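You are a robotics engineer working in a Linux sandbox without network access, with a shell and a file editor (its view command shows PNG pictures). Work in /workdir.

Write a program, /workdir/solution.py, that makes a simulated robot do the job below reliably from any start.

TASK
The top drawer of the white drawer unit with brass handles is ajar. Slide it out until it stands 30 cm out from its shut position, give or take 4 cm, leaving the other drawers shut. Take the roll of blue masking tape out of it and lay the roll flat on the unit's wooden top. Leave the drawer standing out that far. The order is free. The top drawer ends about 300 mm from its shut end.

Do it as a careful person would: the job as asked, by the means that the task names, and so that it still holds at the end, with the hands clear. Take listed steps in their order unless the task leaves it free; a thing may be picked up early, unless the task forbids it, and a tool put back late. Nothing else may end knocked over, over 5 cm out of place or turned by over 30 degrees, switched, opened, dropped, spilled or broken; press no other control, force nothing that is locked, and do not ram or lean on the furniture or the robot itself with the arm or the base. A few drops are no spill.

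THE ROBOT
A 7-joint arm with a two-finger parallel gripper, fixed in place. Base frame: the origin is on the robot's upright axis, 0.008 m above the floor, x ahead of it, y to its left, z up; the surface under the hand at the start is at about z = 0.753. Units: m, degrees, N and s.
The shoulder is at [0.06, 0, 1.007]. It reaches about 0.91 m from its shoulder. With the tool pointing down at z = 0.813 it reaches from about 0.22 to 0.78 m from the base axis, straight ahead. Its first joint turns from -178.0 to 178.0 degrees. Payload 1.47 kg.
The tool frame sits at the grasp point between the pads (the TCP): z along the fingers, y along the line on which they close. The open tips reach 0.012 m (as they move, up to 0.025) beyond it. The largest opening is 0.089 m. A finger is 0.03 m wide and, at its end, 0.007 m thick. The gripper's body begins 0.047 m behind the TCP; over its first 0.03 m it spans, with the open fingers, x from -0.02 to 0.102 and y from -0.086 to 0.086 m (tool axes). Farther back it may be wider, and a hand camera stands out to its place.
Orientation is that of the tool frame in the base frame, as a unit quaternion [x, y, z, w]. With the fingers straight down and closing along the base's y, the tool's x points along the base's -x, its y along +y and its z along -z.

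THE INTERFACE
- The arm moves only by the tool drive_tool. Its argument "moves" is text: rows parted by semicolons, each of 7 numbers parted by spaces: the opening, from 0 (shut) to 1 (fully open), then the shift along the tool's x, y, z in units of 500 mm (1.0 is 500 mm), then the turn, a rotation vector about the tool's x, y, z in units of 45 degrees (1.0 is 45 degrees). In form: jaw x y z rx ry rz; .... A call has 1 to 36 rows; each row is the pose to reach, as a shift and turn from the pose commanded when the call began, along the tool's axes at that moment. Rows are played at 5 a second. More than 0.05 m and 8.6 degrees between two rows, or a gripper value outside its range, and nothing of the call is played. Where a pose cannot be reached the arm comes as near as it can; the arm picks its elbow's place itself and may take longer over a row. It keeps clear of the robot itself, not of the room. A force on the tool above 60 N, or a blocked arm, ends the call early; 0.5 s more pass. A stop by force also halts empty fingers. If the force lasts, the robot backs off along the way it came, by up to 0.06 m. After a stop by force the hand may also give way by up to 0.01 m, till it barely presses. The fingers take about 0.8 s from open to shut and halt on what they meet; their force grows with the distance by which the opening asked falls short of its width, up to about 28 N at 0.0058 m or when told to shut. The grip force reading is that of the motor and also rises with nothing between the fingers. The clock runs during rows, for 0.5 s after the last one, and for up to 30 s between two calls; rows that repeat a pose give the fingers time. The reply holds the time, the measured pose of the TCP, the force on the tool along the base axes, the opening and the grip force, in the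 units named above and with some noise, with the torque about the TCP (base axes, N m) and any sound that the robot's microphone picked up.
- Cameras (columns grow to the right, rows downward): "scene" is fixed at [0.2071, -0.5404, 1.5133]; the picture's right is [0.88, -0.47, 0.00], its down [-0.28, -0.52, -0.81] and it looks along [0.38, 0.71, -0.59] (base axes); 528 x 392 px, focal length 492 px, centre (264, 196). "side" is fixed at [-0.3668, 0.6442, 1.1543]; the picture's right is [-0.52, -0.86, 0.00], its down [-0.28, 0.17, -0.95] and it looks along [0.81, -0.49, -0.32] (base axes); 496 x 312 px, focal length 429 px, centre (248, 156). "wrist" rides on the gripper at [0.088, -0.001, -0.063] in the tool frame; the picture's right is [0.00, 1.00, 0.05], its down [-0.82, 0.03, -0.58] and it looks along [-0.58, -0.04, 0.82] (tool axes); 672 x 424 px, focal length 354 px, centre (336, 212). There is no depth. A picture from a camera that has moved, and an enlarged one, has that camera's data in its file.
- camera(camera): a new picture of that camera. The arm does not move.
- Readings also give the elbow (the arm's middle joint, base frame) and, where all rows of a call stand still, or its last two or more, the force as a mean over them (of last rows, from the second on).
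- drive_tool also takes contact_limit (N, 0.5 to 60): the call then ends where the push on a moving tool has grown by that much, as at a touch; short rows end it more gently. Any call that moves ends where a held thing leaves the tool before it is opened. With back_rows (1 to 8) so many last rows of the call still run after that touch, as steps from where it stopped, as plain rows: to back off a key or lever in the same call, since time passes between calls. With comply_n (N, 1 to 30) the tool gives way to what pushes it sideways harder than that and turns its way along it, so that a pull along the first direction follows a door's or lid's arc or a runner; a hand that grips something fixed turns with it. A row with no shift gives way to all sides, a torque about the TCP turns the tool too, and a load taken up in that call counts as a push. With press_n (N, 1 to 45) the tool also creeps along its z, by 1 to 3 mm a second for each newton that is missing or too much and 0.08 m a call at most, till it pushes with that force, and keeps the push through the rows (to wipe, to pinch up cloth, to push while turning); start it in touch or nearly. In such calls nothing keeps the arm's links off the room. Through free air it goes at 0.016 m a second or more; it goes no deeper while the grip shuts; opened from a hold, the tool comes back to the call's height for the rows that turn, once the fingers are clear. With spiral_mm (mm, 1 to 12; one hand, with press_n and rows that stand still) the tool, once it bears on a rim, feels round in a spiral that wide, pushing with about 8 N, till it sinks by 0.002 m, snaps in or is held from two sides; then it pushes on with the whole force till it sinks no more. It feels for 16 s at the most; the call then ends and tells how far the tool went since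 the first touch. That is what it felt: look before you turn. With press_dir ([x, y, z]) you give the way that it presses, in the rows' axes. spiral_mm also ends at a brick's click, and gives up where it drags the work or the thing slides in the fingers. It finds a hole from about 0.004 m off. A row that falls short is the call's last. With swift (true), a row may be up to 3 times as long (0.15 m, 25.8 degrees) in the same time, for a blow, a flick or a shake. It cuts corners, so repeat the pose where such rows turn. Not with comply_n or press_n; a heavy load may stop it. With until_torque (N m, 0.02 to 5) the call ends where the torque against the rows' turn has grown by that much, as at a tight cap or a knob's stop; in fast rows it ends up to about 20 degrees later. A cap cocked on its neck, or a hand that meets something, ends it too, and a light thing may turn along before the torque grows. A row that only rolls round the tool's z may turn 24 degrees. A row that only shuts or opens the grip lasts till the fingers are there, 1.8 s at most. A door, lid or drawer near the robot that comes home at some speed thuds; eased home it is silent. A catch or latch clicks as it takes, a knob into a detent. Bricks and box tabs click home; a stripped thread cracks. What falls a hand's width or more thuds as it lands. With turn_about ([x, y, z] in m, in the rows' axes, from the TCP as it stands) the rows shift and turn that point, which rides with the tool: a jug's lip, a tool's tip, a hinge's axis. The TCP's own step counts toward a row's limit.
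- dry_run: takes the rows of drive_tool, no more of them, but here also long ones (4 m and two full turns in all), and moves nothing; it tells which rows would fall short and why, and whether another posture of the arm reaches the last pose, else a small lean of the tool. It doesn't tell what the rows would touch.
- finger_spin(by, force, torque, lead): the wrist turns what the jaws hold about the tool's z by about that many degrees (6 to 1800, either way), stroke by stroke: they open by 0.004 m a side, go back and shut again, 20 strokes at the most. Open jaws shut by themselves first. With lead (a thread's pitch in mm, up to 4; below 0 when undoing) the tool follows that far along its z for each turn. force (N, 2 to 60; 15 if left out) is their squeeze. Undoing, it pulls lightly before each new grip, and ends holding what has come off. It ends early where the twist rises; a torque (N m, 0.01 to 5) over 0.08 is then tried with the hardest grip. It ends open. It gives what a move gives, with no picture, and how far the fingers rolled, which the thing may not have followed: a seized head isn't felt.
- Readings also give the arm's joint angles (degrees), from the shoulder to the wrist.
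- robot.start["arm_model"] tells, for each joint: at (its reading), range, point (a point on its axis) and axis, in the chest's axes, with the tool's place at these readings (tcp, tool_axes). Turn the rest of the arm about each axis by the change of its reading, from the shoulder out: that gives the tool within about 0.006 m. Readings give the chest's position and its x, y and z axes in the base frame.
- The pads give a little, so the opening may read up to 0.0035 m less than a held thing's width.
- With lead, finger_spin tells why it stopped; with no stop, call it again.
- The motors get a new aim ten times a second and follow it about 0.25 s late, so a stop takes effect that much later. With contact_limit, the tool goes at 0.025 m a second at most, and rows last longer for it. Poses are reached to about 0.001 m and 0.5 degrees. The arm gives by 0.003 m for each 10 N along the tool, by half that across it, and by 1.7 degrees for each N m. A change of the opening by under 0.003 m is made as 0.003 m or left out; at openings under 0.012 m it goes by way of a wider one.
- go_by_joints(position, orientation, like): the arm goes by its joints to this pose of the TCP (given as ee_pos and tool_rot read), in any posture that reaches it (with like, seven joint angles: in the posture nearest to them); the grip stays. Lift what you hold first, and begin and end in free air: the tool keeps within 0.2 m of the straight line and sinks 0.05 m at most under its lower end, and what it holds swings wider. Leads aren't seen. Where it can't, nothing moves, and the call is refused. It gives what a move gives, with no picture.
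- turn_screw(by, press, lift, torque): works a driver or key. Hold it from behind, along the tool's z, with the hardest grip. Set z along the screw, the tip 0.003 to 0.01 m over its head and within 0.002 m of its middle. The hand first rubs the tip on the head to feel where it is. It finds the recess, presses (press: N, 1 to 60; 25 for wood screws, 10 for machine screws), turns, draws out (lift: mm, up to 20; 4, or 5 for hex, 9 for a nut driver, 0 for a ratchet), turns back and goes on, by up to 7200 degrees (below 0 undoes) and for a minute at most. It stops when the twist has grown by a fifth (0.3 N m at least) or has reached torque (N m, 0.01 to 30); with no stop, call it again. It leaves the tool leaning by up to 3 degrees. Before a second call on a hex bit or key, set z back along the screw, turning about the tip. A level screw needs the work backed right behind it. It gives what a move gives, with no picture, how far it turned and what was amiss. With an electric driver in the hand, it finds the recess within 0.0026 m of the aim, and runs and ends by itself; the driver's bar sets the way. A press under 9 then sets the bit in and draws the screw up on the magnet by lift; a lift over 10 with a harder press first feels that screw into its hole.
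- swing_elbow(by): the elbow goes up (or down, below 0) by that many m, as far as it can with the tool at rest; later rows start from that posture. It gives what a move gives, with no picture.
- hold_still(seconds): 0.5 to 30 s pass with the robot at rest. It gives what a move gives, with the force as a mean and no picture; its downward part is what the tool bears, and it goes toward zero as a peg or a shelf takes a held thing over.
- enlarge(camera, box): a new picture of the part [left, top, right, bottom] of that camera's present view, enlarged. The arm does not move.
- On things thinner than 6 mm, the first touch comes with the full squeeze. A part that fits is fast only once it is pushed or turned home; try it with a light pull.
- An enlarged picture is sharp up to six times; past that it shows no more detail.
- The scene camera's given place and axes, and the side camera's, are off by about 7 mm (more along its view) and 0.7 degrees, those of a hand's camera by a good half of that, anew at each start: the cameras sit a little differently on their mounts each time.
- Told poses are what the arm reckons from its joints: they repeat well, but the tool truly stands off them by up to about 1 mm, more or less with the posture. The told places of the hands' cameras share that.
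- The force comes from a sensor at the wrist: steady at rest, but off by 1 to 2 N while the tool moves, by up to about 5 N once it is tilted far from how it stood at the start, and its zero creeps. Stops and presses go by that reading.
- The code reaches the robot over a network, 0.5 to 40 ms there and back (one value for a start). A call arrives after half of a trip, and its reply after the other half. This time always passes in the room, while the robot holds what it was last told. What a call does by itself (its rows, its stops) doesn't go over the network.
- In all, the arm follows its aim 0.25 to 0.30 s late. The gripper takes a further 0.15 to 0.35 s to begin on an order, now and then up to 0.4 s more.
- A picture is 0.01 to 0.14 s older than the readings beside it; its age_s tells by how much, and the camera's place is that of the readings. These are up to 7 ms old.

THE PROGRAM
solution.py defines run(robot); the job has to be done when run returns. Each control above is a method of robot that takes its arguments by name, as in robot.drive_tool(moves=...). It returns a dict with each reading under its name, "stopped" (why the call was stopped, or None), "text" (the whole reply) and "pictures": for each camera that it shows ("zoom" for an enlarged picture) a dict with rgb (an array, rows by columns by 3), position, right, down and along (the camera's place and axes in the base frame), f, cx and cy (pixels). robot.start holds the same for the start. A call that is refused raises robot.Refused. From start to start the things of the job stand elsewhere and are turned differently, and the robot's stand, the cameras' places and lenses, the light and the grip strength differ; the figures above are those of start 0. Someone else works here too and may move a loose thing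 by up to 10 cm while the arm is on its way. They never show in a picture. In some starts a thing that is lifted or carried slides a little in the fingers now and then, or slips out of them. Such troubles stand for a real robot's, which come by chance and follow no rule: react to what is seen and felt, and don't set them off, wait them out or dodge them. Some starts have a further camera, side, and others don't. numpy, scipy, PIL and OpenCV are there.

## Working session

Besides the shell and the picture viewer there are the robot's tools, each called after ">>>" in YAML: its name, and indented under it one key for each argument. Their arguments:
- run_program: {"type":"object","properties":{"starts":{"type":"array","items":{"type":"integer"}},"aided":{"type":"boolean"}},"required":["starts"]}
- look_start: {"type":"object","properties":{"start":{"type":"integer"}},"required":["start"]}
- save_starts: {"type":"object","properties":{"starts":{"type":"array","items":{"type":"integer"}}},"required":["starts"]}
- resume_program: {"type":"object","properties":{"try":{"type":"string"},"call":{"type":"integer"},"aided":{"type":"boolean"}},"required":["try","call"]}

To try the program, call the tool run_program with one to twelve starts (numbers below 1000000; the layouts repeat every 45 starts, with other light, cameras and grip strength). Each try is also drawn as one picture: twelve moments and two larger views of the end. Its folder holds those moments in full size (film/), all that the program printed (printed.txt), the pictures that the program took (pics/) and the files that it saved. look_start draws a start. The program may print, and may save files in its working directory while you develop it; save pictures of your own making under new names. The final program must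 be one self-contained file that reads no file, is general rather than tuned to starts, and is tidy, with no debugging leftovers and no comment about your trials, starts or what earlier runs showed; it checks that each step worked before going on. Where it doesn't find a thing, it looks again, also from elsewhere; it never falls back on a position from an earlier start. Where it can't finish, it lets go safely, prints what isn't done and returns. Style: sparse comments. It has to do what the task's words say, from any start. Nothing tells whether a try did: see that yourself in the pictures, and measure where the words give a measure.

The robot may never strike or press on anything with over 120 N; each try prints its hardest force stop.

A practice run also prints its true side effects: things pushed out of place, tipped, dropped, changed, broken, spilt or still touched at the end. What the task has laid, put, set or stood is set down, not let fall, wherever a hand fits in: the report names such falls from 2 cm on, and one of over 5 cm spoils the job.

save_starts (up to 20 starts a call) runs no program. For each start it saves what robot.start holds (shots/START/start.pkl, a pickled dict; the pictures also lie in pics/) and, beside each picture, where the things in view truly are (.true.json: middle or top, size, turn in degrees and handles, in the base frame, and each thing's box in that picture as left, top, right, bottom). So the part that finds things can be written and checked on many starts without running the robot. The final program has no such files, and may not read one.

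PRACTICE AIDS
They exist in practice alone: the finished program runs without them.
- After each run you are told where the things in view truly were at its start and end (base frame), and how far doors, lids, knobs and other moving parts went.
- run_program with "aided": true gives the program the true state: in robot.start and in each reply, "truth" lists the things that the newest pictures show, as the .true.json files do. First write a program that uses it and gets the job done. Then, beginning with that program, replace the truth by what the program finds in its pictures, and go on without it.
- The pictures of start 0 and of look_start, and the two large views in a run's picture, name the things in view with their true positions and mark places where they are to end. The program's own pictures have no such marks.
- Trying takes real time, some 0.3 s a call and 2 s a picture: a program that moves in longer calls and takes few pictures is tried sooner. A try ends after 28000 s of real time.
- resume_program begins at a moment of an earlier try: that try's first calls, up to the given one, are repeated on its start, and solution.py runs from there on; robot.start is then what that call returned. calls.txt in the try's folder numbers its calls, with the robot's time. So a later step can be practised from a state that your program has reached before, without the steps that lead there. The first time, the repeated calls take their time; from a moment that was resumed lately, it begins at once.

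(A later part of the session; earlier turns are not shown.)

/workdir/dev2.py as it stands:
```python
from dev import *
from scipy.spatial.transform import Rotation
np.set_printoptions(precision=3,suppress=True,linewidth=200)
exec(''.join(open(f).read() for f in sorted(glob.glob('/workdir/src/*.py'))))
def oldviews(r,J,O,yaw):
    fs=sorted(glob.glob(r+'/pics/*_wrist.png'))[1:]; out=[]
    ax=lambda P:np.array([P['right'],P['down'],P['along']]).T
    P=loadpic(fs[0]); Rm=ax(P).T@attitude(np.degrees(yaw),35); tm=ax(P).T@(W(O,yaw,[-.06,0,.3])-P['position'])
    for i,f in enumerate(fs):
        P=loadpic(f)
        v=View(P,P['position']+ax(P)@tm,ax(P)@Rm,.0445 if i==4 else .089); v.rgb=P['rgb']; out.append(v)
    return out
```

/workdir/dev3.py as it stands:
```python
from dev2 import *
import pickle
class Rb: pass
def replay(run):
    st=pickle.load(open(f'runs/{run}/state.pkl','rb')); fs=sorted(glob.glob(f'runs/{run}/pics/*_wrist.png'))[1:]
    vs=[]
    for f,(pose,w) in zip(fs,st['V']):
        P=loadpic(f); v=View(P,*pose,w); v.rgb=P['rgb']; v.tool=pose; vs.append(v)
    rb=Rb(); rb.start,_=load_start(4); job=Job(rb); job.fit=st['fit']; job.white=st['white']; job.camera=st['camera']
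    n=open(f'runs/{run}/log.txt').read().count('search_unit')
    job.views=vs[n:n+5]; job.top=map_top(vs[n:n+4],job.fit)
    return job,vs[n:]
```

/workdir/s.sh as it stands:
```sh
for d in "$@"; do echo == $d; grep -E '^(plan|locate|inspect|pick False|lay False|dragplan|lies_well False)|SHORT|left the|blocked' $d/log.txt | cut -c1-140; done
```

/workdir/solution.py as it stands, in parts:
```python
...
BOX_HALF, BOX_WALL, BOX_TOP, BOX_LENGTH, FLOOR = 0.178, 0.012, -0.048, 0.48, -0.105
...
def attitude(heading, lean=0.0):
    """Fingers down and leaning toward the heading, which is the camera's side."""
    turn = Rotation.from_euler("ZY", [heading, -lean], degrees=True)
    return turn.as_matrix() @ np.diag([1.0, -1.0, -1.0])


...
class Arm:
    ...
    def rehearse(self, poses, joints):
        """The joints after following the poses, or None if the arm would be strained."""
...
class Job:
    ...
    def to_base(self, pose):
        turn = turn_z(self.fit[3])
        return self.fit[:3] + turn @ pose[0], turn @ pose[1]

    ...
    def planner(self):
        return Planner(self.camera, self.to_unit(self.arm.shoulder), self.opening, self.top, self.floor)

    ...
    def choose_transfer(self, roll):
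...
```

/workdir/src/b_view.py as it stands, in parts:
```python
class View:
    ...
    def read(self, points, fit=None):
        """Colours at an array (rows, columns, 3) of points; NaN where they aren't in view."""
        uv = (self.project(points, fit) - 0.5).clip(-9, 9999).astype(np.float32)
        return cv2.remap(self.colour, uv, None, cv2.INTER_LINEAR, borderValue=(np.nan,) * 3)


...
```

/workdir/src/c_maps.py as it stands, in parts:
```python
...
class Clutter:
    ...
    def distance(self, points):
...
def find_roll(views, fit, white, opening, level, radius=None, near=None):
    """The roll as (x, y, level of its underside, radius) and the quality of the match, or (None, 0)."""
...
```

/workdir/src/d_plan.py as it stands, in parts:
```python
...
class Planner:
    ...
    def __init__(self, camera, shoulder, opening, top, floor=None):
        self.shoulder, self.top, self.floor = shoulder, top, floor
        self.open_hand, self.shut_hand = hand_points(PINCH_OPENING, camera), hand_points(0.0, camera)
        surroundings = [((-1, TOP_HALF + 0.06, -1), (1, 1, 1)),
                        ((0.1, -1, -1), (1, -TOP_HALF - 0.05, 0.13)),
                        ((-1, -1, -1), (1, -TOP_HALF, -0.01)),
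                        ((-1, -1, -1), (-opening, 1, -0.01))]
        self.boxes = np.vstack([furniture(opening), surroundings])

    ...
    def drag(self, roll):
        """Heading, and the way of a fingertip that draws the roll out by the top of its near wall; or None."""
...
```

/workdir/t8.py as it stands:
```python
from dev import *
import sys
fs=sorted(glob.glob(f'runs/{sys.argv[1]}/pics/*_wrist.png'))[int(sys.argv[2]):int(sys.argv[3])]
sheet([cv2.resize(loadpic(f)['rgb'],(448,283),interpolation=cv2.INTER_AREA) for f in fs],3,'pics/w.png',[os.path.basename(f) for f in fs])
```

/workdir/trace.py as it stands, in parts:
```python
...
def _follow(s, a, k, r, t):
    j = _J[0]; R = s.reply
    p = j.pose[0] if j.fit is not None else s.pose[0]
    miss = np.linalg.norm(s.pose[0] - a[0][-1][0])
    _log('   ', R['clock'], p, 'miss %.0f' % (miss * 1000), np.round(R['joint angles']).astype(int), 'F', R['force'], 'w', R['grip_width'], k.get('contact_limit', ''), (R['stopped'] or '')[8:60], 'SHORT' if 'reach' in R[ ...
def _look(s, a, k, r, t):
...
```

```bash
cd /workdir && sed -i 's/self.shoulder, self.top, self.floor = shoulder, top, floor/self.shoulder, self.opening, self.top, self.floor = shoulder, opening, top, floor/' src/d_plan.py && cat src/*.py trace.py > solution.py
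cat > t21.py <<'E'
from dev3 import *
import sys
from multiprocessing import Pool
def one(run):
    job,vs=replay(run); job.opening=.31
    q=np.array([20,-26,0,142,0,48,-50.]); q[0]=np.degrees(job.fit[3])+40
    job.arm.reply=dict(job.arm.reply); job.arm.reply['joint angles']=job.arm.rehearse([job.to_base((np.array([-.15,0,.12]),attitude(80)))],q)
    out=run+'\n'
    for x in (.13,.08,.04,.015,-.02,-.08,-.215):
        row=''
        for y in (.12,.06,0,-.06,-.12):
            roll=np.array([x,y,FLOOR,.057]); p=job.choose_transfer(roll)
            if p: R=p[0][-1][1]; row+='%5d/%2d'%(round(np.degrees(np.arctan2(R[1,0],R[0,0]))),round(np.degrees(np.arcsin(R[2,0]))))
            else: d=job.planner().drag(roll); row+='   d%4d'%d[0] if d else '    NONE'
        out+='%6.3f'%x+row+'\n'
    return out
with Pool(2) as P: print(*P.map(one,sys.argv[1:]))
E
OMP_NUM_THREADS=1 python3 t21.py 024_start3 024_start13
```

```text
024_start3
 0.130   d  -2   d  -2   d  -2   d  -2   d  -2
 0.080   d   5   d -10   d -10   d -10   d -10
 0.040   d  -5   d -10   d -10   d -10   d -10
 0.015    0/45    0/45    0/45   d -10   d -10
-0.020   10/35   10/35    0/35  -30/35  -10/35
-0.080   20/35   20/35  -10/35  -30/35  -10/35
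-0.215   90/35  110/35   80/35   90/35  150/35
 024_start13
 0.130   d  -2   d  -2   d  -2   d  -2   d  -2
 0.080   d   5   d -10   d -10   d -10   d -10
 0.040   d  -5   d -10   d -10   d -10   d -10
 0.015   d  -5   d -10   d -10   d -10   d -10
-0.020    0/20  -10/20   10/20   d -10   d -10
-0.080   90/20   80/20   10/20    0/20   80/20
-0.215   90/20   80/20  -40/20   90/20  100/20
```

>>> run_program:
  starts: [3,6,9,19,20,13]

```text
start 3: the program ran to its end; ended at 228 s after 111 calls; force stops 0; side effects: none; picture: runs/025_start3/film.png
truly, at the start (base frame, m): top drawer middle [0.616, 0.349, 0.692], slid to 0.06 (shut 0.0, open 0.475); top of the drawer unit top [0.749, 0.359, 0.785], turned -86.0 degrees
truly, at the end (base frame, m): top drawer middle [0.376, 0.33, 0.692], slid to 0.3011 (shut 0.0, open 0.475); masking tape middle [0.852, 0.206, 0.797], turned -86.0 degrees; top of the drawer unit top [0.749, 0.359, 0.785], turned -86.0 degrees; clothes peg's jaw middle [0.337, 0.22, 0.69], turned to -0.0 degrees (shut 0.0, open 14.0); weighing cup middle [0.568, 0.443, 0.811], turned -67.0 degrees; clothes peg's jaw middle [0.366, 0.222, 0.69], turned to -0.0 degrees (shut 0.0, open 14.0); clothes peg middle [0.336, 0.227, 0.683], turned -81.0 degrees; clothes peg's jaw middle [0.397, 0.225, 0.69], turned to -0.0 degrees (shut 0.0, open 14.0); clothes peg middle [0.366, 0.229, 0.683], turned -90.0 degrees; ruler middle [0.421, 0.439, 0.681], turned 3.0 degrees; kitchen scale tare button middle [0.569, 0.208, 0.804], slid to -0.0 (shut 0.0, open 0.002); clothes peg middle [0.396, 0.231, 0.683], turned -78.0 degrees; pencil middle [0.416, 0.488, 0.684], turned 4.0 degrees; kitchen scale middle [0.636, 0.285, 0.794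], turned -74.0 degrees; model grit tub lid middle [0.676, 0.476, 0.84], turned -39.0 degrees; model grit tub middle [0.678, 0.478, 0.813], turned -39.0 degrees
truly, parts that move: top drawer slides from 0 (shut) to 475 (open) mm: 60 at the start, 59.2 to 314.5 on the way, 301.1 at the end; kitchen scale tare button slides from 0 (shut) to 2 (open) mm: -0 at the start, -0 to -0 on the way, -0 at the end; dial turns from 0 (shut) to 355 (open) degrees: 0 at the start, 0 to 0 on the way, 0 at the end; curing box lid turns from 0 (shut) to 105 (open) degrees: -0 at the start, -0 to -0 on the way, -0 at the end; turntable platter turns from 0 (shut) to 360 (open) degrees: 0 at the start, 0 to 0 on the way, 0 at the end; second drawer slides from 0 (shut) to 475 (open) mm: 0 at the start, 0 to 0 on the way, 0 at the end; clothes peg's jaw turns from 0 (shut) to 14 (open) degrees: -0 at the start, -0 to -0 on the way, -0 at the end; clothes peg's jaw turns from 0 (shut) to 14 (open) degrees: -0 at the start, -0 to -0 on the way, -0 at the end
Done: the roll lies on the top and the drawer stands 30 cm out.

start 6: the program ran to its end; ended at 125 s after 67 calls; force stops 0; side effects: none; picture: runs/025_start6/film.png
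truly, at the start (base frame, m): top drawer middle [0.654, 0.243, 0.681], slid to 0.06 (shut 0.0, open 0.475); masking tape middle [0.537, 0.246, 0.682], turned -15.0 degrees; top of the drawer unit top [0.787, 0.234, 0.774], turned -94.0 degrees; kitchen scale tare button middle [0.544, 0.147, 0.793], slid to -0.0 (shut 0.0, open 0.002); weighing cup middle [0.623, 0.333, 0.799], turned -77.0 degrees
truly, at the end (base frame, m): top drawer middle [0.415, 0.261, 0.681], slid to 0.3001 (shut 0.0, open 0.475); masking tape middle [0.572, 0.428, 0.788], turned 32.0 degrees; top of the drawer unit top [0.787, 0.234, 0.774], turned -94.0 degrees; kitchen scale tare button middle [0.544, 0.147, 0.793], slid to -0.0 (shut 0.0, open 0.002); weighing cup middle [0.623, 0.333, 0.799], turned -77.0 degrees; clothes peg's jaw middle [0.406, 0.155, 0.679], turned to -0.0 degrees (shut 0.0, open 14.0); clothes peg's jaw middle [0.435, 0.153, 0.679], turned to -0.0 degrees (shut 0.0, open 14.0); clothes peg middle [0.406, 0.162, 0.672], turned -89.0 degrees; clothes peg middle [0.436, 0.159, 0.672], turned -98.0 degrees; clothes peg's jaw middle [0.467, 0.151, 0.679], turned to -0.0 degrees (shut 0.0, open 14.0); clothes peg middle [0.466, 0.157, 0.672], turned -86.0 degrees; pencil middle [0.509, 0.391, 0.673], turned -23.0 degrees; ruler middle [0.56, 0.322, 0.67], turned -13.0 degrees; kitchen scale middle [0.645, 0.132, 0.783], turned -131.0 degrees; model grit tub lid middle [0.738, 0.311, 0.829], turned -118.0 degrees; model grit tub middle [0.741, 0.31, 0.802], turned -118.0 degrees
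truly, parts that move: top drawer slides from 0 (shut) to 475 (open) mm: 60 at the start, 59.9 to 300.1 on the way, 300.1 at the end; kitchen scale tare button slides from 0 (shut) to 2 (open) mm: -0 at the start, -0 to -0 on the way, -0 at the end; dial turns from 0 (shut) to 355 (open) degrees: 0 at the start, 0 to 0 on the way, 0 at the end; curing box lid turns from 0 (shut) to 105 (open) degrees: -0 at the start, -0 to -0 on the way, -0 at the end; turntable platter turns from 0 (shut) to 360 (open) degrees: 0 at the start, 0 to 0 on the way, 0 at the end; clothes peg's jaw turns from 0 (shut) to 14 (open) degrees: -0 at the start, -0 to -0 on the way, -0 at the end; clothes peg's jaw turns from 0 (shut) to 14 (open) degrees: -0 at the start, -0 to -0 on the way, -0 at the end; clothes peg's jaw turns from 0 (shut) to 14 (open) degrees: -0 at the start, -0 to -0 on the way, -0 at the end
Done: the roll lies on the top and the drawer stands 30 cm out.

start 9: the program ran to its end; ended at 277 s after 134 calls; force stops 0; side effects: none; picture: runs/025_start9/film.png
truly, at the start (base frame, m): top drawer middle [0.671, 0.245, 0.684], slid to 0.06 (shut 0.0, open 0.475); top of the drawer unit top [0.803, 0.236, 0.777], turned -94.0 degrees; kitchen scale tare button middle [0.588, 0.105, 0.796], slid to -0.0 (shut 0.0, open 0.002); kitchen scale middle [0.632, 0.197, 0.786], turned -58.0 degrees; weighing cup middle [0.642, 0.377, 0.802], turned -94.0 degrees; turntable switch middle [0.533, -0.162, 0.778], turned to -7.0 degrees (shut -7.0, open 7.0)
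truly, at the end (base frame, m): top drawer middle [0.431, 0.261, 0.684], slid to 0.3006 (shut 0.0, open 0.475); masking tape middle [0.765, 0.082, 0.79], turned 27.0 degrees; top of the drawer unit top [0.803, 0.236, 0.777], turned -94.0 degrees; clothes peg's jaw middle [0.431, 0.154, 0.682], turned to -0.0 degrees (shut 0.0, open 14.0); kitchen scale tare button middle [0.588, 0.105, 0.796], slid to -0.0 (shut 0.0, open 0.002); kitchen scale middle [0.632, 0.197, 0.786], turned -58.0 degrees; pencil middle [0.472, 0.377, 0.675], turned -14.0 degrees; weighing cup middle [0.642, 0.377, 0.802], turned -94.0 degrees; clothes peg middle [0.43, 0.161, 0.675], turned -89.0 degrees; clothes peg's jaw middle [0.46, 0.152, 0.682], turned to -0.0 degrees (shut 0.0, open 14.0); clothes peg's jaw middle [0.494, 0.15, 0.682], turned to -0.0 degrees (shut 0.0, open 14.0); clothes peg middle [0.493, 0.157, 0.675], turned -78.0 degrees; ruler middle [0.566, 0.326, 0.673], turned 24.0 degrees
truly, parts that move: top drawer slides from 0 (shut) to 475 (open) mm: 60 at the start, 59 to 345.7 on the way, 300.6 at the end; kitchen scale tare button slides from 0 (shut) to 2 (open) mm: -0 at the start, -0 to -0 on the way, -0 at the end; turntable switch turns from -7 (shut) to 7 (open) degrees: -7 at the start, -7 to -7 on the way, -7 at the end; dial turns from 0 (shut) to 355 (open) degrees: 0 at the start, 0 to 0 on the way, 0 at the end; curing box lid turns from 0 (shut) to 105 (open) degrees: -0 at the start, -0 to -0 on the way, -0 at the end; turntable platter turns from 0 (shut) to 360 (open) degrees: 0 at the start, 0 to 0 on the way, 0 at the end; clothes peg's jaw turns from 0 (shut) to 14 (open) degrees: -0 at the start, -0 to -0 on the way, -0 at the end; clothes peg's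 jaw turns from 0 (shut) to 14 (open) degrees: -0 at the start, -0 to -0 on the way, -0 at the end
Done: the roll lies on the top and the drawer stands 30 cm out.

start 19: the program ran to its end; ended at 317 s after 146 calls; force stops 0; side effects: none; picture: runs/025_start19/film.png
truly, at the start (base frame, m): top drawer middle [0.677, -0.328, 0.691], slid to 0.06 (shut 0.0, open 0.475); top of the drawer unit top [0.765, -0.427, 0.785], turned -138.0 degrees; kitchen scale tare button middle [0.53, -0.41, 0.804], slid to -0.0 (shut 0.0, open 0.002); kitchen scale middle [0.632, -0.405, 0.794], turned -120.0 degrees; turntable switch middle [0.294, -0.522, 0.786], turned to -7.0 degrees (shut -7.0, open 7.0); weighing cup middle [0.749, -0.214, 0.81], turned -138.0 degrees; turntable platter middle [0.365, -0.603, 0.802], turned to 0.0 degrees (shut 0.0, open 360.0); display turntable middle [0.363, -0.6, 0.782], turned -138.0 degrees
truly, at the end (base frame, m): top drawer middle [0.517, -0.149, 0.691], slid to 0.3003 (shut 0.0, open 0.475); masking tape middle [0.649, -0.23, 0.798], turned 140.0 degrees; top of the drawer unit top [0.765, -0.427, 0.785], turned -138.0 degrees; clothes peg's jaw middle [0.432, -0.214, 0.689], turned to -0.0 degrees (shut 0.0, open 14.0); clothes peg's jaw middle [0.452, -0.235, 0.689], turned to -0.0 degrees (shut 0.0, open 14.0); clothes peg middle [0.437, -0.209, 0.682], turned -133.0 degrees; weighing cup middle [0.749, -0.214, 0.81], turned -138.0 degrees; clothes peg's jaw middle [0.472, -0.259, 0.689], turned to -0.0 degrees (shut 0.0, open 14.0); pencil middle [0.678, -0.101, 0.683], turned -43.0 degrees; ruler middle [0.671, -0.173, 0.68], turned -41.0 degrees; kitchen scale tare button middle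 [0.53, -0.41, 0.804], slid to -0.0 (shut 0.0, open 0.002); kitchen scale middle [0.632, -0.405, 0.794], turned -120.0 degrees
truly, parts that move: top drawer slides from 0 (shut) to 475 (open) mm: 60 at the start, 59.5 to 374.7 on the way, 300.3 at the end; kitchen scale tare button slides from 0 (shut) to 2 (open) mm: -0 at the start, -0 to -0 on the way, -0 at the end; turntable switch turns from -7 (shut) to 7 (open) degrees: -7 at the start, -7 to -7 on the way, -7 at the end; turntable platter turns from 0 (shut) to 360 (open) degrees: 0 at the start, 0 to 0 on the way, 0 at the end; dial turns from 0 (shut) to 355 (open) degrees: 0 at the start, 0 to 0 on the way, 0 at the end; curing box lid turns from 0 (shut) to 105 (open) degrees: -0 at the start, -0 to -0 on the way, -0 at the end; clothes peg's jaw turns from 0 (shut) to 14 (open) degrees: -0 at the start, -0 to -0 on the way, -0 at the end; clothes peg's jaw turns from 0 (shut) to 14 (open) degrees: -0 at the start, -0 to -0 on the way, -0 at the end
Done: the roll lies on the top and the drawer stands 30 cm out.

start 20: the program ran to its end; ended at 268 s after 127 calls; force stops 0; side effects: none; picture: runs/025_start20/film.png
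truly, at the start (base frame, m): top drawer middle [0.664, 0.213, 0.682], slid to 0.06 (shut 0.0, open 0.475); top of the drawer unit top [0.797, 0.208, 0.776], turned -92.0 degrees; kitchen scale tare button middle [0.522, 0.109, 0.795], slid to -0.0 (shut 0.0, open 0.002); weighing cup middle [0.668, 0.365, 0.801], turned -130.0 degrees; kitchen scale middle [0.623, 0.097, 0.785], turned -129.0 degrees; model grit tub lid middle [0.838, 0.347, 0.83], turned -144.0 degrees; model grit tub middle [0.84, 0.344, 0.803], turned -144.0 degrees
truly, at the end (base frame, m): top drawer middle [0.42, 0.222, 0.682], slid to 0.3039 (shut 0.0, open 0.475); masking tape middle [0.766, 0.215, 0.789], turned -166.0 degrees; top of the drawer unit top [0.797, 0.208, 0.776], turned -92.0 degrees; kitchen scale tare button middle [0.522, 0.109, 0.795], slid to -0.0 (shut 0.0, open 0.002); clothes peg's jaw middle [0.349, 0.119, 0.68], turned to -0.0 degrees (shut 0.0, open 14.0); clothes peg's jaw middle [0.378, 0.118, 0.68], turned to -0.0 degrees (shut 0.0, open 14.0); clothes peg's jaw middle [0.409, 0.117, 0.68], turned to -0.0 degrees (shut 0.0, open 14.0); clothes peg middle [0.348, 0.125, 0.673], turned -87.0 degrees; clothes peg middle [0.378, 0.124, 0.673], turned -96.0 degrees; ruler middle [0.48, 0.299, 0.672], turned -12.0 degrees; pencil middle [0.428, 0.372, 0.674], turned -2.0 degrees; clothes peg middle [0.408, 0.123, 0.673], turned -84.0 degrees; kitchen scale middle [0.623, 0.097, 0.785], turned -129.0 degrees; weighing cup middle [0.668, 0.365, 0.801], turned -130.0 degrees
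truly, parts that move: top drawer slides from 0 (shut) to 475 (open) mm: 60 at the start, 59.9 to 323.7 on the way, 303.9 at the end; kitchen scale tare button slides from 0 (shut) to 2 (open) mm: -0 at the start, -0 to -0 on the way, -0 at the end; dial turns from 0 (shut) to 355 (open) degrees: 0 at the start, 0 to 0 on the way, 0 at the end; curing box lid turns from 0 (shut) to 105 (open) degrees: -0 at the start, -0 to -0 on the way, -0 at the end; turntable platter turns from 0 (shut) to 360 (open) degrees: 0 at the start, 0 to 0 on the way, 0 at the end; clothes peg's jaw turns from 0 (shut) to 14 (open) degrees: -0 at the start, -0 to -0 on the way, -0 at the end; clothes peg's jaw turns from 0 (shut) to 14 (open) degrees: -0 at the start, -0 to -0 on the way, -0 at the end; clothes peg's jaw turns from 0 (shut) to 14 (open) degrees: -0 at the start, -0 to -0 on the way, -0 at the end
Done: the roll lies on the top and the drawer stands 30 cm out.

start 13: the program ran to its end; ended at 149 s after 76 calls; force stops 0; side effects: none; picture: runs/025_start13/film.png
truly, at the start (base frame, m): top drawer middle [0.62, -0.29, 0.692], slid to 0.06 (shut 0.0, open 0.475); top of the drawer unit top [0.71, -0.388, 0.785], turned -137.0 degrees; weighing cup middle [0.694, -0.146, 0.81], turned -127.0 degrees; kitchen scale middle [0.551, -0.316, 0.794], turned -83.0 degrees
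truly, at the end (base frame, m): top drawer middle [0.468, -0.125, 0.692], slid to 0.2847 (shut 0.0, open 0.475); masking tape middle [0.789, -0.222, 0.797], turned -9.0 degrees; top of the drawer unit top [0.71, -0.388, 0.785], turned -137.0 degrees; clothes peg's jaw middle [0.363, -0.13, 0.689], turned to -0.0 degrees (shut 0.0, open 14.0); clothes peg's jaw middle [0.342, -0.107, 0.689], turned to -0.0 degrees (shut 0.0, open 14.0); clothes peg's jaw middle [0.322, -0.086, 0.689], turned to -0.0 degrees (shut 0.0, open 14.0); clothes peg middle [0.367, -0.125, 0.683], turned -129.0 degrees; clothes peg middle [0.347, -0.103, 0.683], turned -141.0 degrees; clothes peg middle [0.326, -0.081, 0.683], turned -132.0 degrees; weighing cup middle [0.694, -0.146, 0.81], turned -127.0 degrees; kitchen scale middle [0.551, -0.316, 0.794], turned -83.0 degrees; ruler middle [0.567, -0.052, 0.681], turned -45.0 degrees; pencil middle [0.558, 0.037, 0.683], turned -47.0 degrees; kitchen scale tare button middle [0.472, -0.381, 0.804], slid to -0.0 (shut 0.0, open 0.002); model grit tub lid middle [0.746, -0.33, 0.84], turned -142.0 degrees
truly, parts that move: top drawer slides from 0 (shut) to 475 (open) mm: 60 at the start, 59.4 to 285.2 on the way, 284.7 at the end; kitchen scale tare button slides from 0 (shut) to 2 (open) mm: -0 at the start, -0 to -0 on the way, -0 at the end; dial turns from 0 (shut) to 355 (open) degrees: 0 at the start, 0 to 0 on the way, 0 at the end; curing box lid turns from 0 (shut) to 105 (open) degrees: -0 at the start, -0 to -0 on the way, -0 at the end; turntable platter turns from 0 (shut) to 360 (open) degrees: 0 at the start, 0 to 0 on the way, 0 at the end; second drawer slides from 0 (shut) to 475 (open) mm: 0 at the start, 0 to 0 on the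 way, 0 at the end; clothes peg's jaw turns from 0 (shut) to 14 (open) degrees: -0 at the start, -0 to -0 on the way, -0 at the end; clothes peg's jaw turns from 0 (shut) to 14 (open) degrees: -0 at the start, -0 to -0 on the way, -0 at the end
Done: the roll lies on the top and the drawer stands 29 cm out.
```

```bash
cd /workdir && sh s.sh runs/025_*
```

```text
== runs/025_start13
locate_roll [-0.016 -0.033 -0.105  0.053] opening 0.286 
plan None 1.9s
dragplan (-10, array([-0.06 , -0.033, -0.082]), array([-0.095, -0.033, -0.082]))
locate_roll [-0.055 -0.03  -0.105  0.053] opening 0.286 
plan ((-10, 20), (30, 20), array([0.22 , 0.174, 0.   , 0.053]), 'h 0.090') 1.9s
inspect_top [ 0.222  0.171 -0.     0.053] opening 0.286 
== runs/025_start19
locate_roll [ 0.11  -0.011 -0.105  0.054] opening 0.299 
locate_roll [ 0.042 -0.011 -0.105  0.059] opening 0.373 
plan None 0.4s
dragplan (-10, array([-0.006, -0.011, -0.079]), array([-0.063, -0.011, -0.079]))
locate_roll [-0.014 -0.011 -0.105  0.06 ] opening 0.373 
plan None 1.1s
dragplan (-10, array([-0.063, -0.011, -0.079]), array([-0.098, -0.011, -0.079]))
locate_roll [ 0.019 -0.103 -0.105  0.059] opening 0.373 
plan None 0.5s
dragplan (-10, array([-0.03 , -0.103, -0.079]), array([-0.065, -0.043, -0.079]))
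locate_roll [-0.015 -0.043 -0.105  0.06 ] opening 0.373 
plan None 1.0s
dragplan (-10, array([-0.064, -0.043, -0.079]), array([-0.099, -0.003, -0.079]))
locate_roll [-0.051 -0.002 -0.105  0.059] opening 0.373 
plan ((100, 20), (30, 20), array([0.064, 0.048, 0.   , 0.059]), 'h 0.090') 1.0s
inspect_top [0.068 0.045 0.005 0.059] opening 0.373 
== runs/025_start20
locate_roll [ 0.046 -0.123 -0.105  0.057] opening 0.300 
locate_roll [ 0.027 -0.123 -0.105  0.057] opening 0.319 
plan None 0.4s
dragplan (-10, array([-0.019, -0.123, -0.08 ]), array([-0.061, -0.063, -0.08 ]))
locate_roll [-0.019 -0.061 -0.105  0.057] opening 0.319 
plan ((-50, 35), (30, 35), array([0.22 , 0.042, 0.   , 0.057]), 'h 0.045') 2.1s
pick False opening 0.319 
locate_roll [ 0.047 -0.119 -0.105  0.057] opening 0.319 
plan None 0.4s
dragplan (-20, array([ 0.001, -0.119, -0.08 ]), array([-0.061, -0.059, -0.08 ]))
locate_roll [-0.019 -0.058 -0.105  0.057] opening 0.319 
plan ((-10, 35), (15, 35), array([0.262, 0.006, 0.   , 0.057]), 'h 0.045') 2.2s
inspect_top [0.26  0.005 0.003 0.057] opening 0.319 
== runs/025_start3
locate_roll [ 0.139 -0.012 -0.105  0.055] opening 0.301 
locate_roll [ 0.129 -0.014 -0.105  0.054] opening 0.311 
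plan None 0.4s
dragplan (-2, array([ 0.078, -0.014, -0.081]), array([-0.066, -0.014, -0.081]))
locate_roll [ 0.043 -0.015 -0.105  0.053] opening 0.311 
plan None 0.4s
dragplan (-10, array([-0.   , -0.015, -0.082]), array([-0.058, -0.015, -0.082]))
locate_roll [-0.015 -0.015 -0.105  0.053] opening 0.311 
plan ((-10, 35), (-15, 35), array([ 0.382, -0.162,  0.   ,  0.053]), 'h 0.045') 1.5s
inspect_top [ 0.382 -0.16   0.002  0.053] opening 0.311 
== runs/025_start6
locate_roll [-0.174 -0.083 -0.105  0.058] opening 0.300 
plan ((-30, 20), (30, 20), array([0.058, 0.18 , 0.   , 0.058]), 'h 0.090') 1.3s
    69.7 [-0.155 -0.043  0.068] miss 324 [  8 -13  39 153 -19  36  97] F [0.4, 0.0, -0.3] w 0.0  in row 10: the held thing left the tool; th
lay False opening 0.300 
locate_roll [-0.132 -0.057 -0.105  0.059] opening 0.300 
plan ((10, 20), (30, 20), array([0.058, 0.18 , 0.   , 0.059]), 'h 0.090') 1.4s
inspect_top [0.062 0.178 0.    0.059] opening 0.300 
== runs/025_start9
locate_roll [ 0.154 -0.025 -0.105  0.053] opening 0.299 
locate_roll [ 0.112 -0.024 -0.105  0.054] opening 0.343 
plan None 0.4s
dragplan (-15, array([ 0.067, -0.024, -0.081]), array([-0.06 , -0.024, -0.081]))
locate_roll [ 0.029 -0.026 -0.105  0.055] opening 0.343 
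plan None 0.4s
dragplan (-10, array([-0.016, -0.026, -0.081]), array([-0.06 , -0.026, -0.081]))
locate_roll [-0.012 -0.026 -0.105  0.056] opening 0.343 
plan ((0, 35), (-15, 35), array([ 0.262, -0.156,  0.   ,  0.056]), 'h 0.045') 1.5s
    184.9 [-0.082  0.016  0.005] miss 378 [ 42  13  -3 139 -90  23 127] F [-1.1, 0.3, 0.7] w 0.0  in row 8: the held thing left the tool; th
lay False opening 0.343 
locate_roll [-0.069 -0.027 -0.095  0.056] opening 0.343 
plan ((-20, 35), (0, 35), array([ 0.262, -0.156,  0.   ,  0.056]), 'h 0.045') 2.5s
    211.3 [-0.109 -0.064  0.005] miss 394 [ 13   6  26 150 -80  34 135] F [-1.1, 0.1, 1.5] w 0.0  in row 6: the held thing left the tool; th
lay False opening 0.343 
locate_roll [-0.068 -0.024 -0.095  0.056] opening 0.343 
plan ((0, 35), (-15, 35), array([ 0.262, -0.156,  0.   ,  0.056]), 'h 0.045') 2.6s
inspect_top [ 0.264 -0.156  0.002  0.056] opening 0.343 
```

```bash
cd /workdir; cp solution.py good_025.py; for s in 3 9; do grep -A7 '^dragplan' runs/025_start$s/log.txt | head -7 | cut -c1-130; done; python3 t8.py 025_start9 14 23
```

```text
dragplan (-2, array([ 0.078, -0.014, -0.081]), array([-0.066, -0.014, -0.081]))
    90.2 [-0.07   0.001  0.12 ] miss 1 [ 20   6  46 132 -66  63 128] F [0.1, 0.1, 0.4] w 0.0   
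    92.6 [-0.049 -0.015 -0.019] miss 1 [  17   24   37  140 -112   51  147] F [0.0, 0.3, 0.6] w 0.0   
    100.8 [ 0.055 -0.014 -0.059] miss 1 [  30   49   23  126 -137   86  163] F [-0.5, 0.3, -0.6] w 0.0 3.0 in row 36: the force on
    102.5 [ 0.055 -0.013 -0.063] miss 4 [  30   50   22  125 -137   86  163] F [0.2, -0.1, 1.1] w 0.0 3.0 in row 5: the force on t
    107.8 [-0.079 -0.013 -0.064] miss 9 [  21   32   37  141 -116   58  155] F [0.3, 0.1, 0.5] w 0.0   
    110.2 [-0.079 -0.013 -0.029] miss 0 [  19   24   39  143 -111   54  151] F [0.2, 0.2, 0.1] w 0.0 8.0  
dragplan (-15, array([ 0.067, -0.024, -0.081]), array([-0.06 , -0.024, -0.081]))
    91.6 [-0.07   0.     0.121] miss 1 [  7   4  46 135 -68  59 129] F [-1.3, 0.9, 2.1] w 0.0   
    93.6 [-0.049 -0.022 -0.02 ] miss 1 [   8   27   37  137 -103   58  149] F [-1.4, 0.9, 1.7] w 0.0   
    101.0 [ 0.046 -0.02  -0.058] miss 1 [  24   52   23  121 -123   89  162] F [-1.9, 0.7, 1.9] w 0.0 3.0  
    102.5 [ 0.045 -0.02  -0.061] miss 7 [  24   53   22  120 -123   89  162] F [-1.9, 0.7, 2.8] w 0.0 3.0 in row 5: the force on t
    107.8 [-0.07  -0.022 -0.055] miss 3 [  12   33   36  138 -107   62  156] F [-1.8, 0.6, 1.7] w 0.0   
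    109.8 [-0.071 -0.022 -0.029] miss 1 [  10   27   38  140 -104   59  152] F [-1.4, 0.6, 1.5] w 0.0 8.0  
```

View /workdir/pics/w.png

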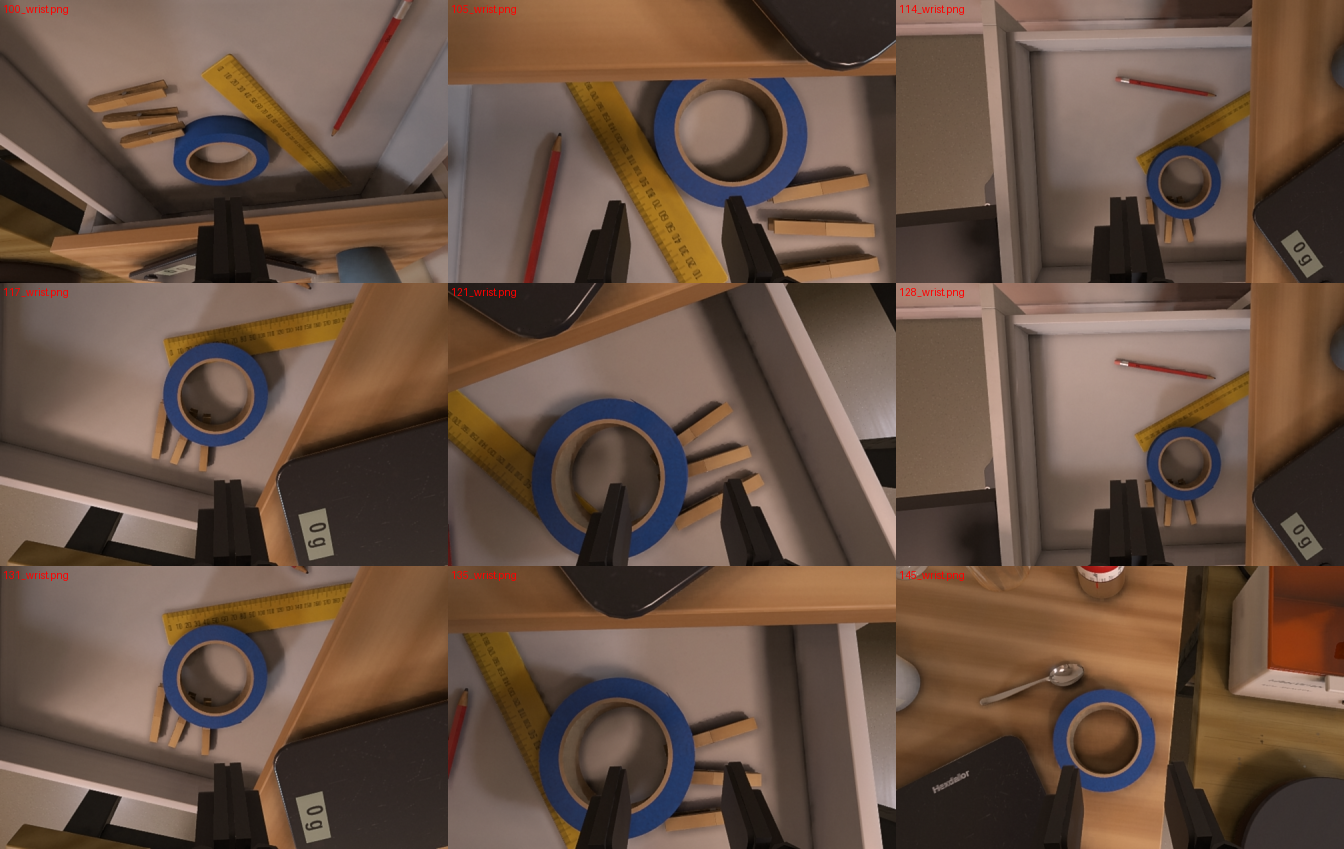

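```bash
cd /workdir && cat > t22.py <<'E'
from dev3 import *
import sys,re
for run in sys.argv[1:]:
    L=open(f'runs/{run}/log.txt').read()
    if 'inspect_top' not in L: continue
    job,vs=replay(run); n=L.count('search_unit')
    k=int(re.findall(r'pic (\d+)',L[:L.rindex('inspect_top')])[-1])-1-n
    R=float(re.findall(r'inspect_top \[(.*?)\]',L)[-1].split()[-1])
    a=find_roll(vs[k-1:k+1],job.fit,job.white,.3,0.,R); b=find_roll(vs[k-1:k+1],job.fit,job.white,.3,0.)
    print(run,a[0],b[0],'gap %.3f'%(job.top.distance(a[0][:3]*(1,1,0))-R),job.fit[4:10])
E
python3 t22.py $(cd runs; ls -d 022* 023* 025*)
```

```text
022_start4 [0.171 0.06  0.002 0.059] [0.171 0.06  0.002 0.059] gap 0.003 [-0.002 -0.003 -0.008  0.002 -0.003 -0.004]
023_start0 [ 0.356 -0.165  0.002  0.06 ] [ 0.356 -0.165  0.002  0.06 ] gap 0.007 [ 0.003  0.005 -0.005 -0.005  0.001  0.006]
023_start12 [0.254 0.004 0.001 0.053] [0.254 0.004 0.001 0.053] gap 0.028 [-0.002 -0.001  0.008 -0.003 -0.004  0.001]
023_start17 [0.311 0.058 0.001 0.058] [0.311 0.058 0.001 0.058] gap 0.026 [-0.     0.001 -0.009 -0.003 -0.002  0.   ]
023_start6 [ 0.06   0.178 -0.     0.059] [0.06  0.178 0.    0.059] gap 0.005 [ 0.002  0.     0.002 -0.003  0.001 -0.003]
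023_start7 [ 0.198  0.168 -0.     0.052] [ 0.198  0.168 -0.     0.052] gap 0.019 [ 0.002 -0.001 -0.01   0.001  0.001 -0.001]
025_start13 [ 0.222  0.171 -0.     0.053] [0.222 0.171 0.    0.052] gap 0.018 [-0.    -0.001 -0.005  0.001  0.003  0.001]
025_start19 [0.068 0.045 0.005 0.059] [0.068 0.045 0.004 0.06 ] gap 0.003 [ 0.001  0.001 -0.01   0.    -0.004 -0.001]
025_start20 [0.26  0.005 0.002 0.057] [0.26  0.005 0.002 0.057] gap 0.026 [ 0.002 -0.001  0.008  0.001  0.003 -0.   ]
025_start3 [ 0.382 -0.16   0.001  0.053] [ 0.383 -0.16   0.001  0.053] gap 0.021 [-0.001  0.    -0.003 -0.002  0.002  0.001]
025_start6 [ 0.062  0.179 -0.     0.059] [ 0.062  0.179 -0.     0.059] gap 0.007 [ 0.002  0.     0.002 -0.003  0.002 -0.003]
025_start9 [ 0.264 -0.156  0.001  0.056] [ 0.264 -0.156  0.001  0.056] gap 0.024 [ 0.003 -0.    -0.007 -0.     0.003  0.001]
```

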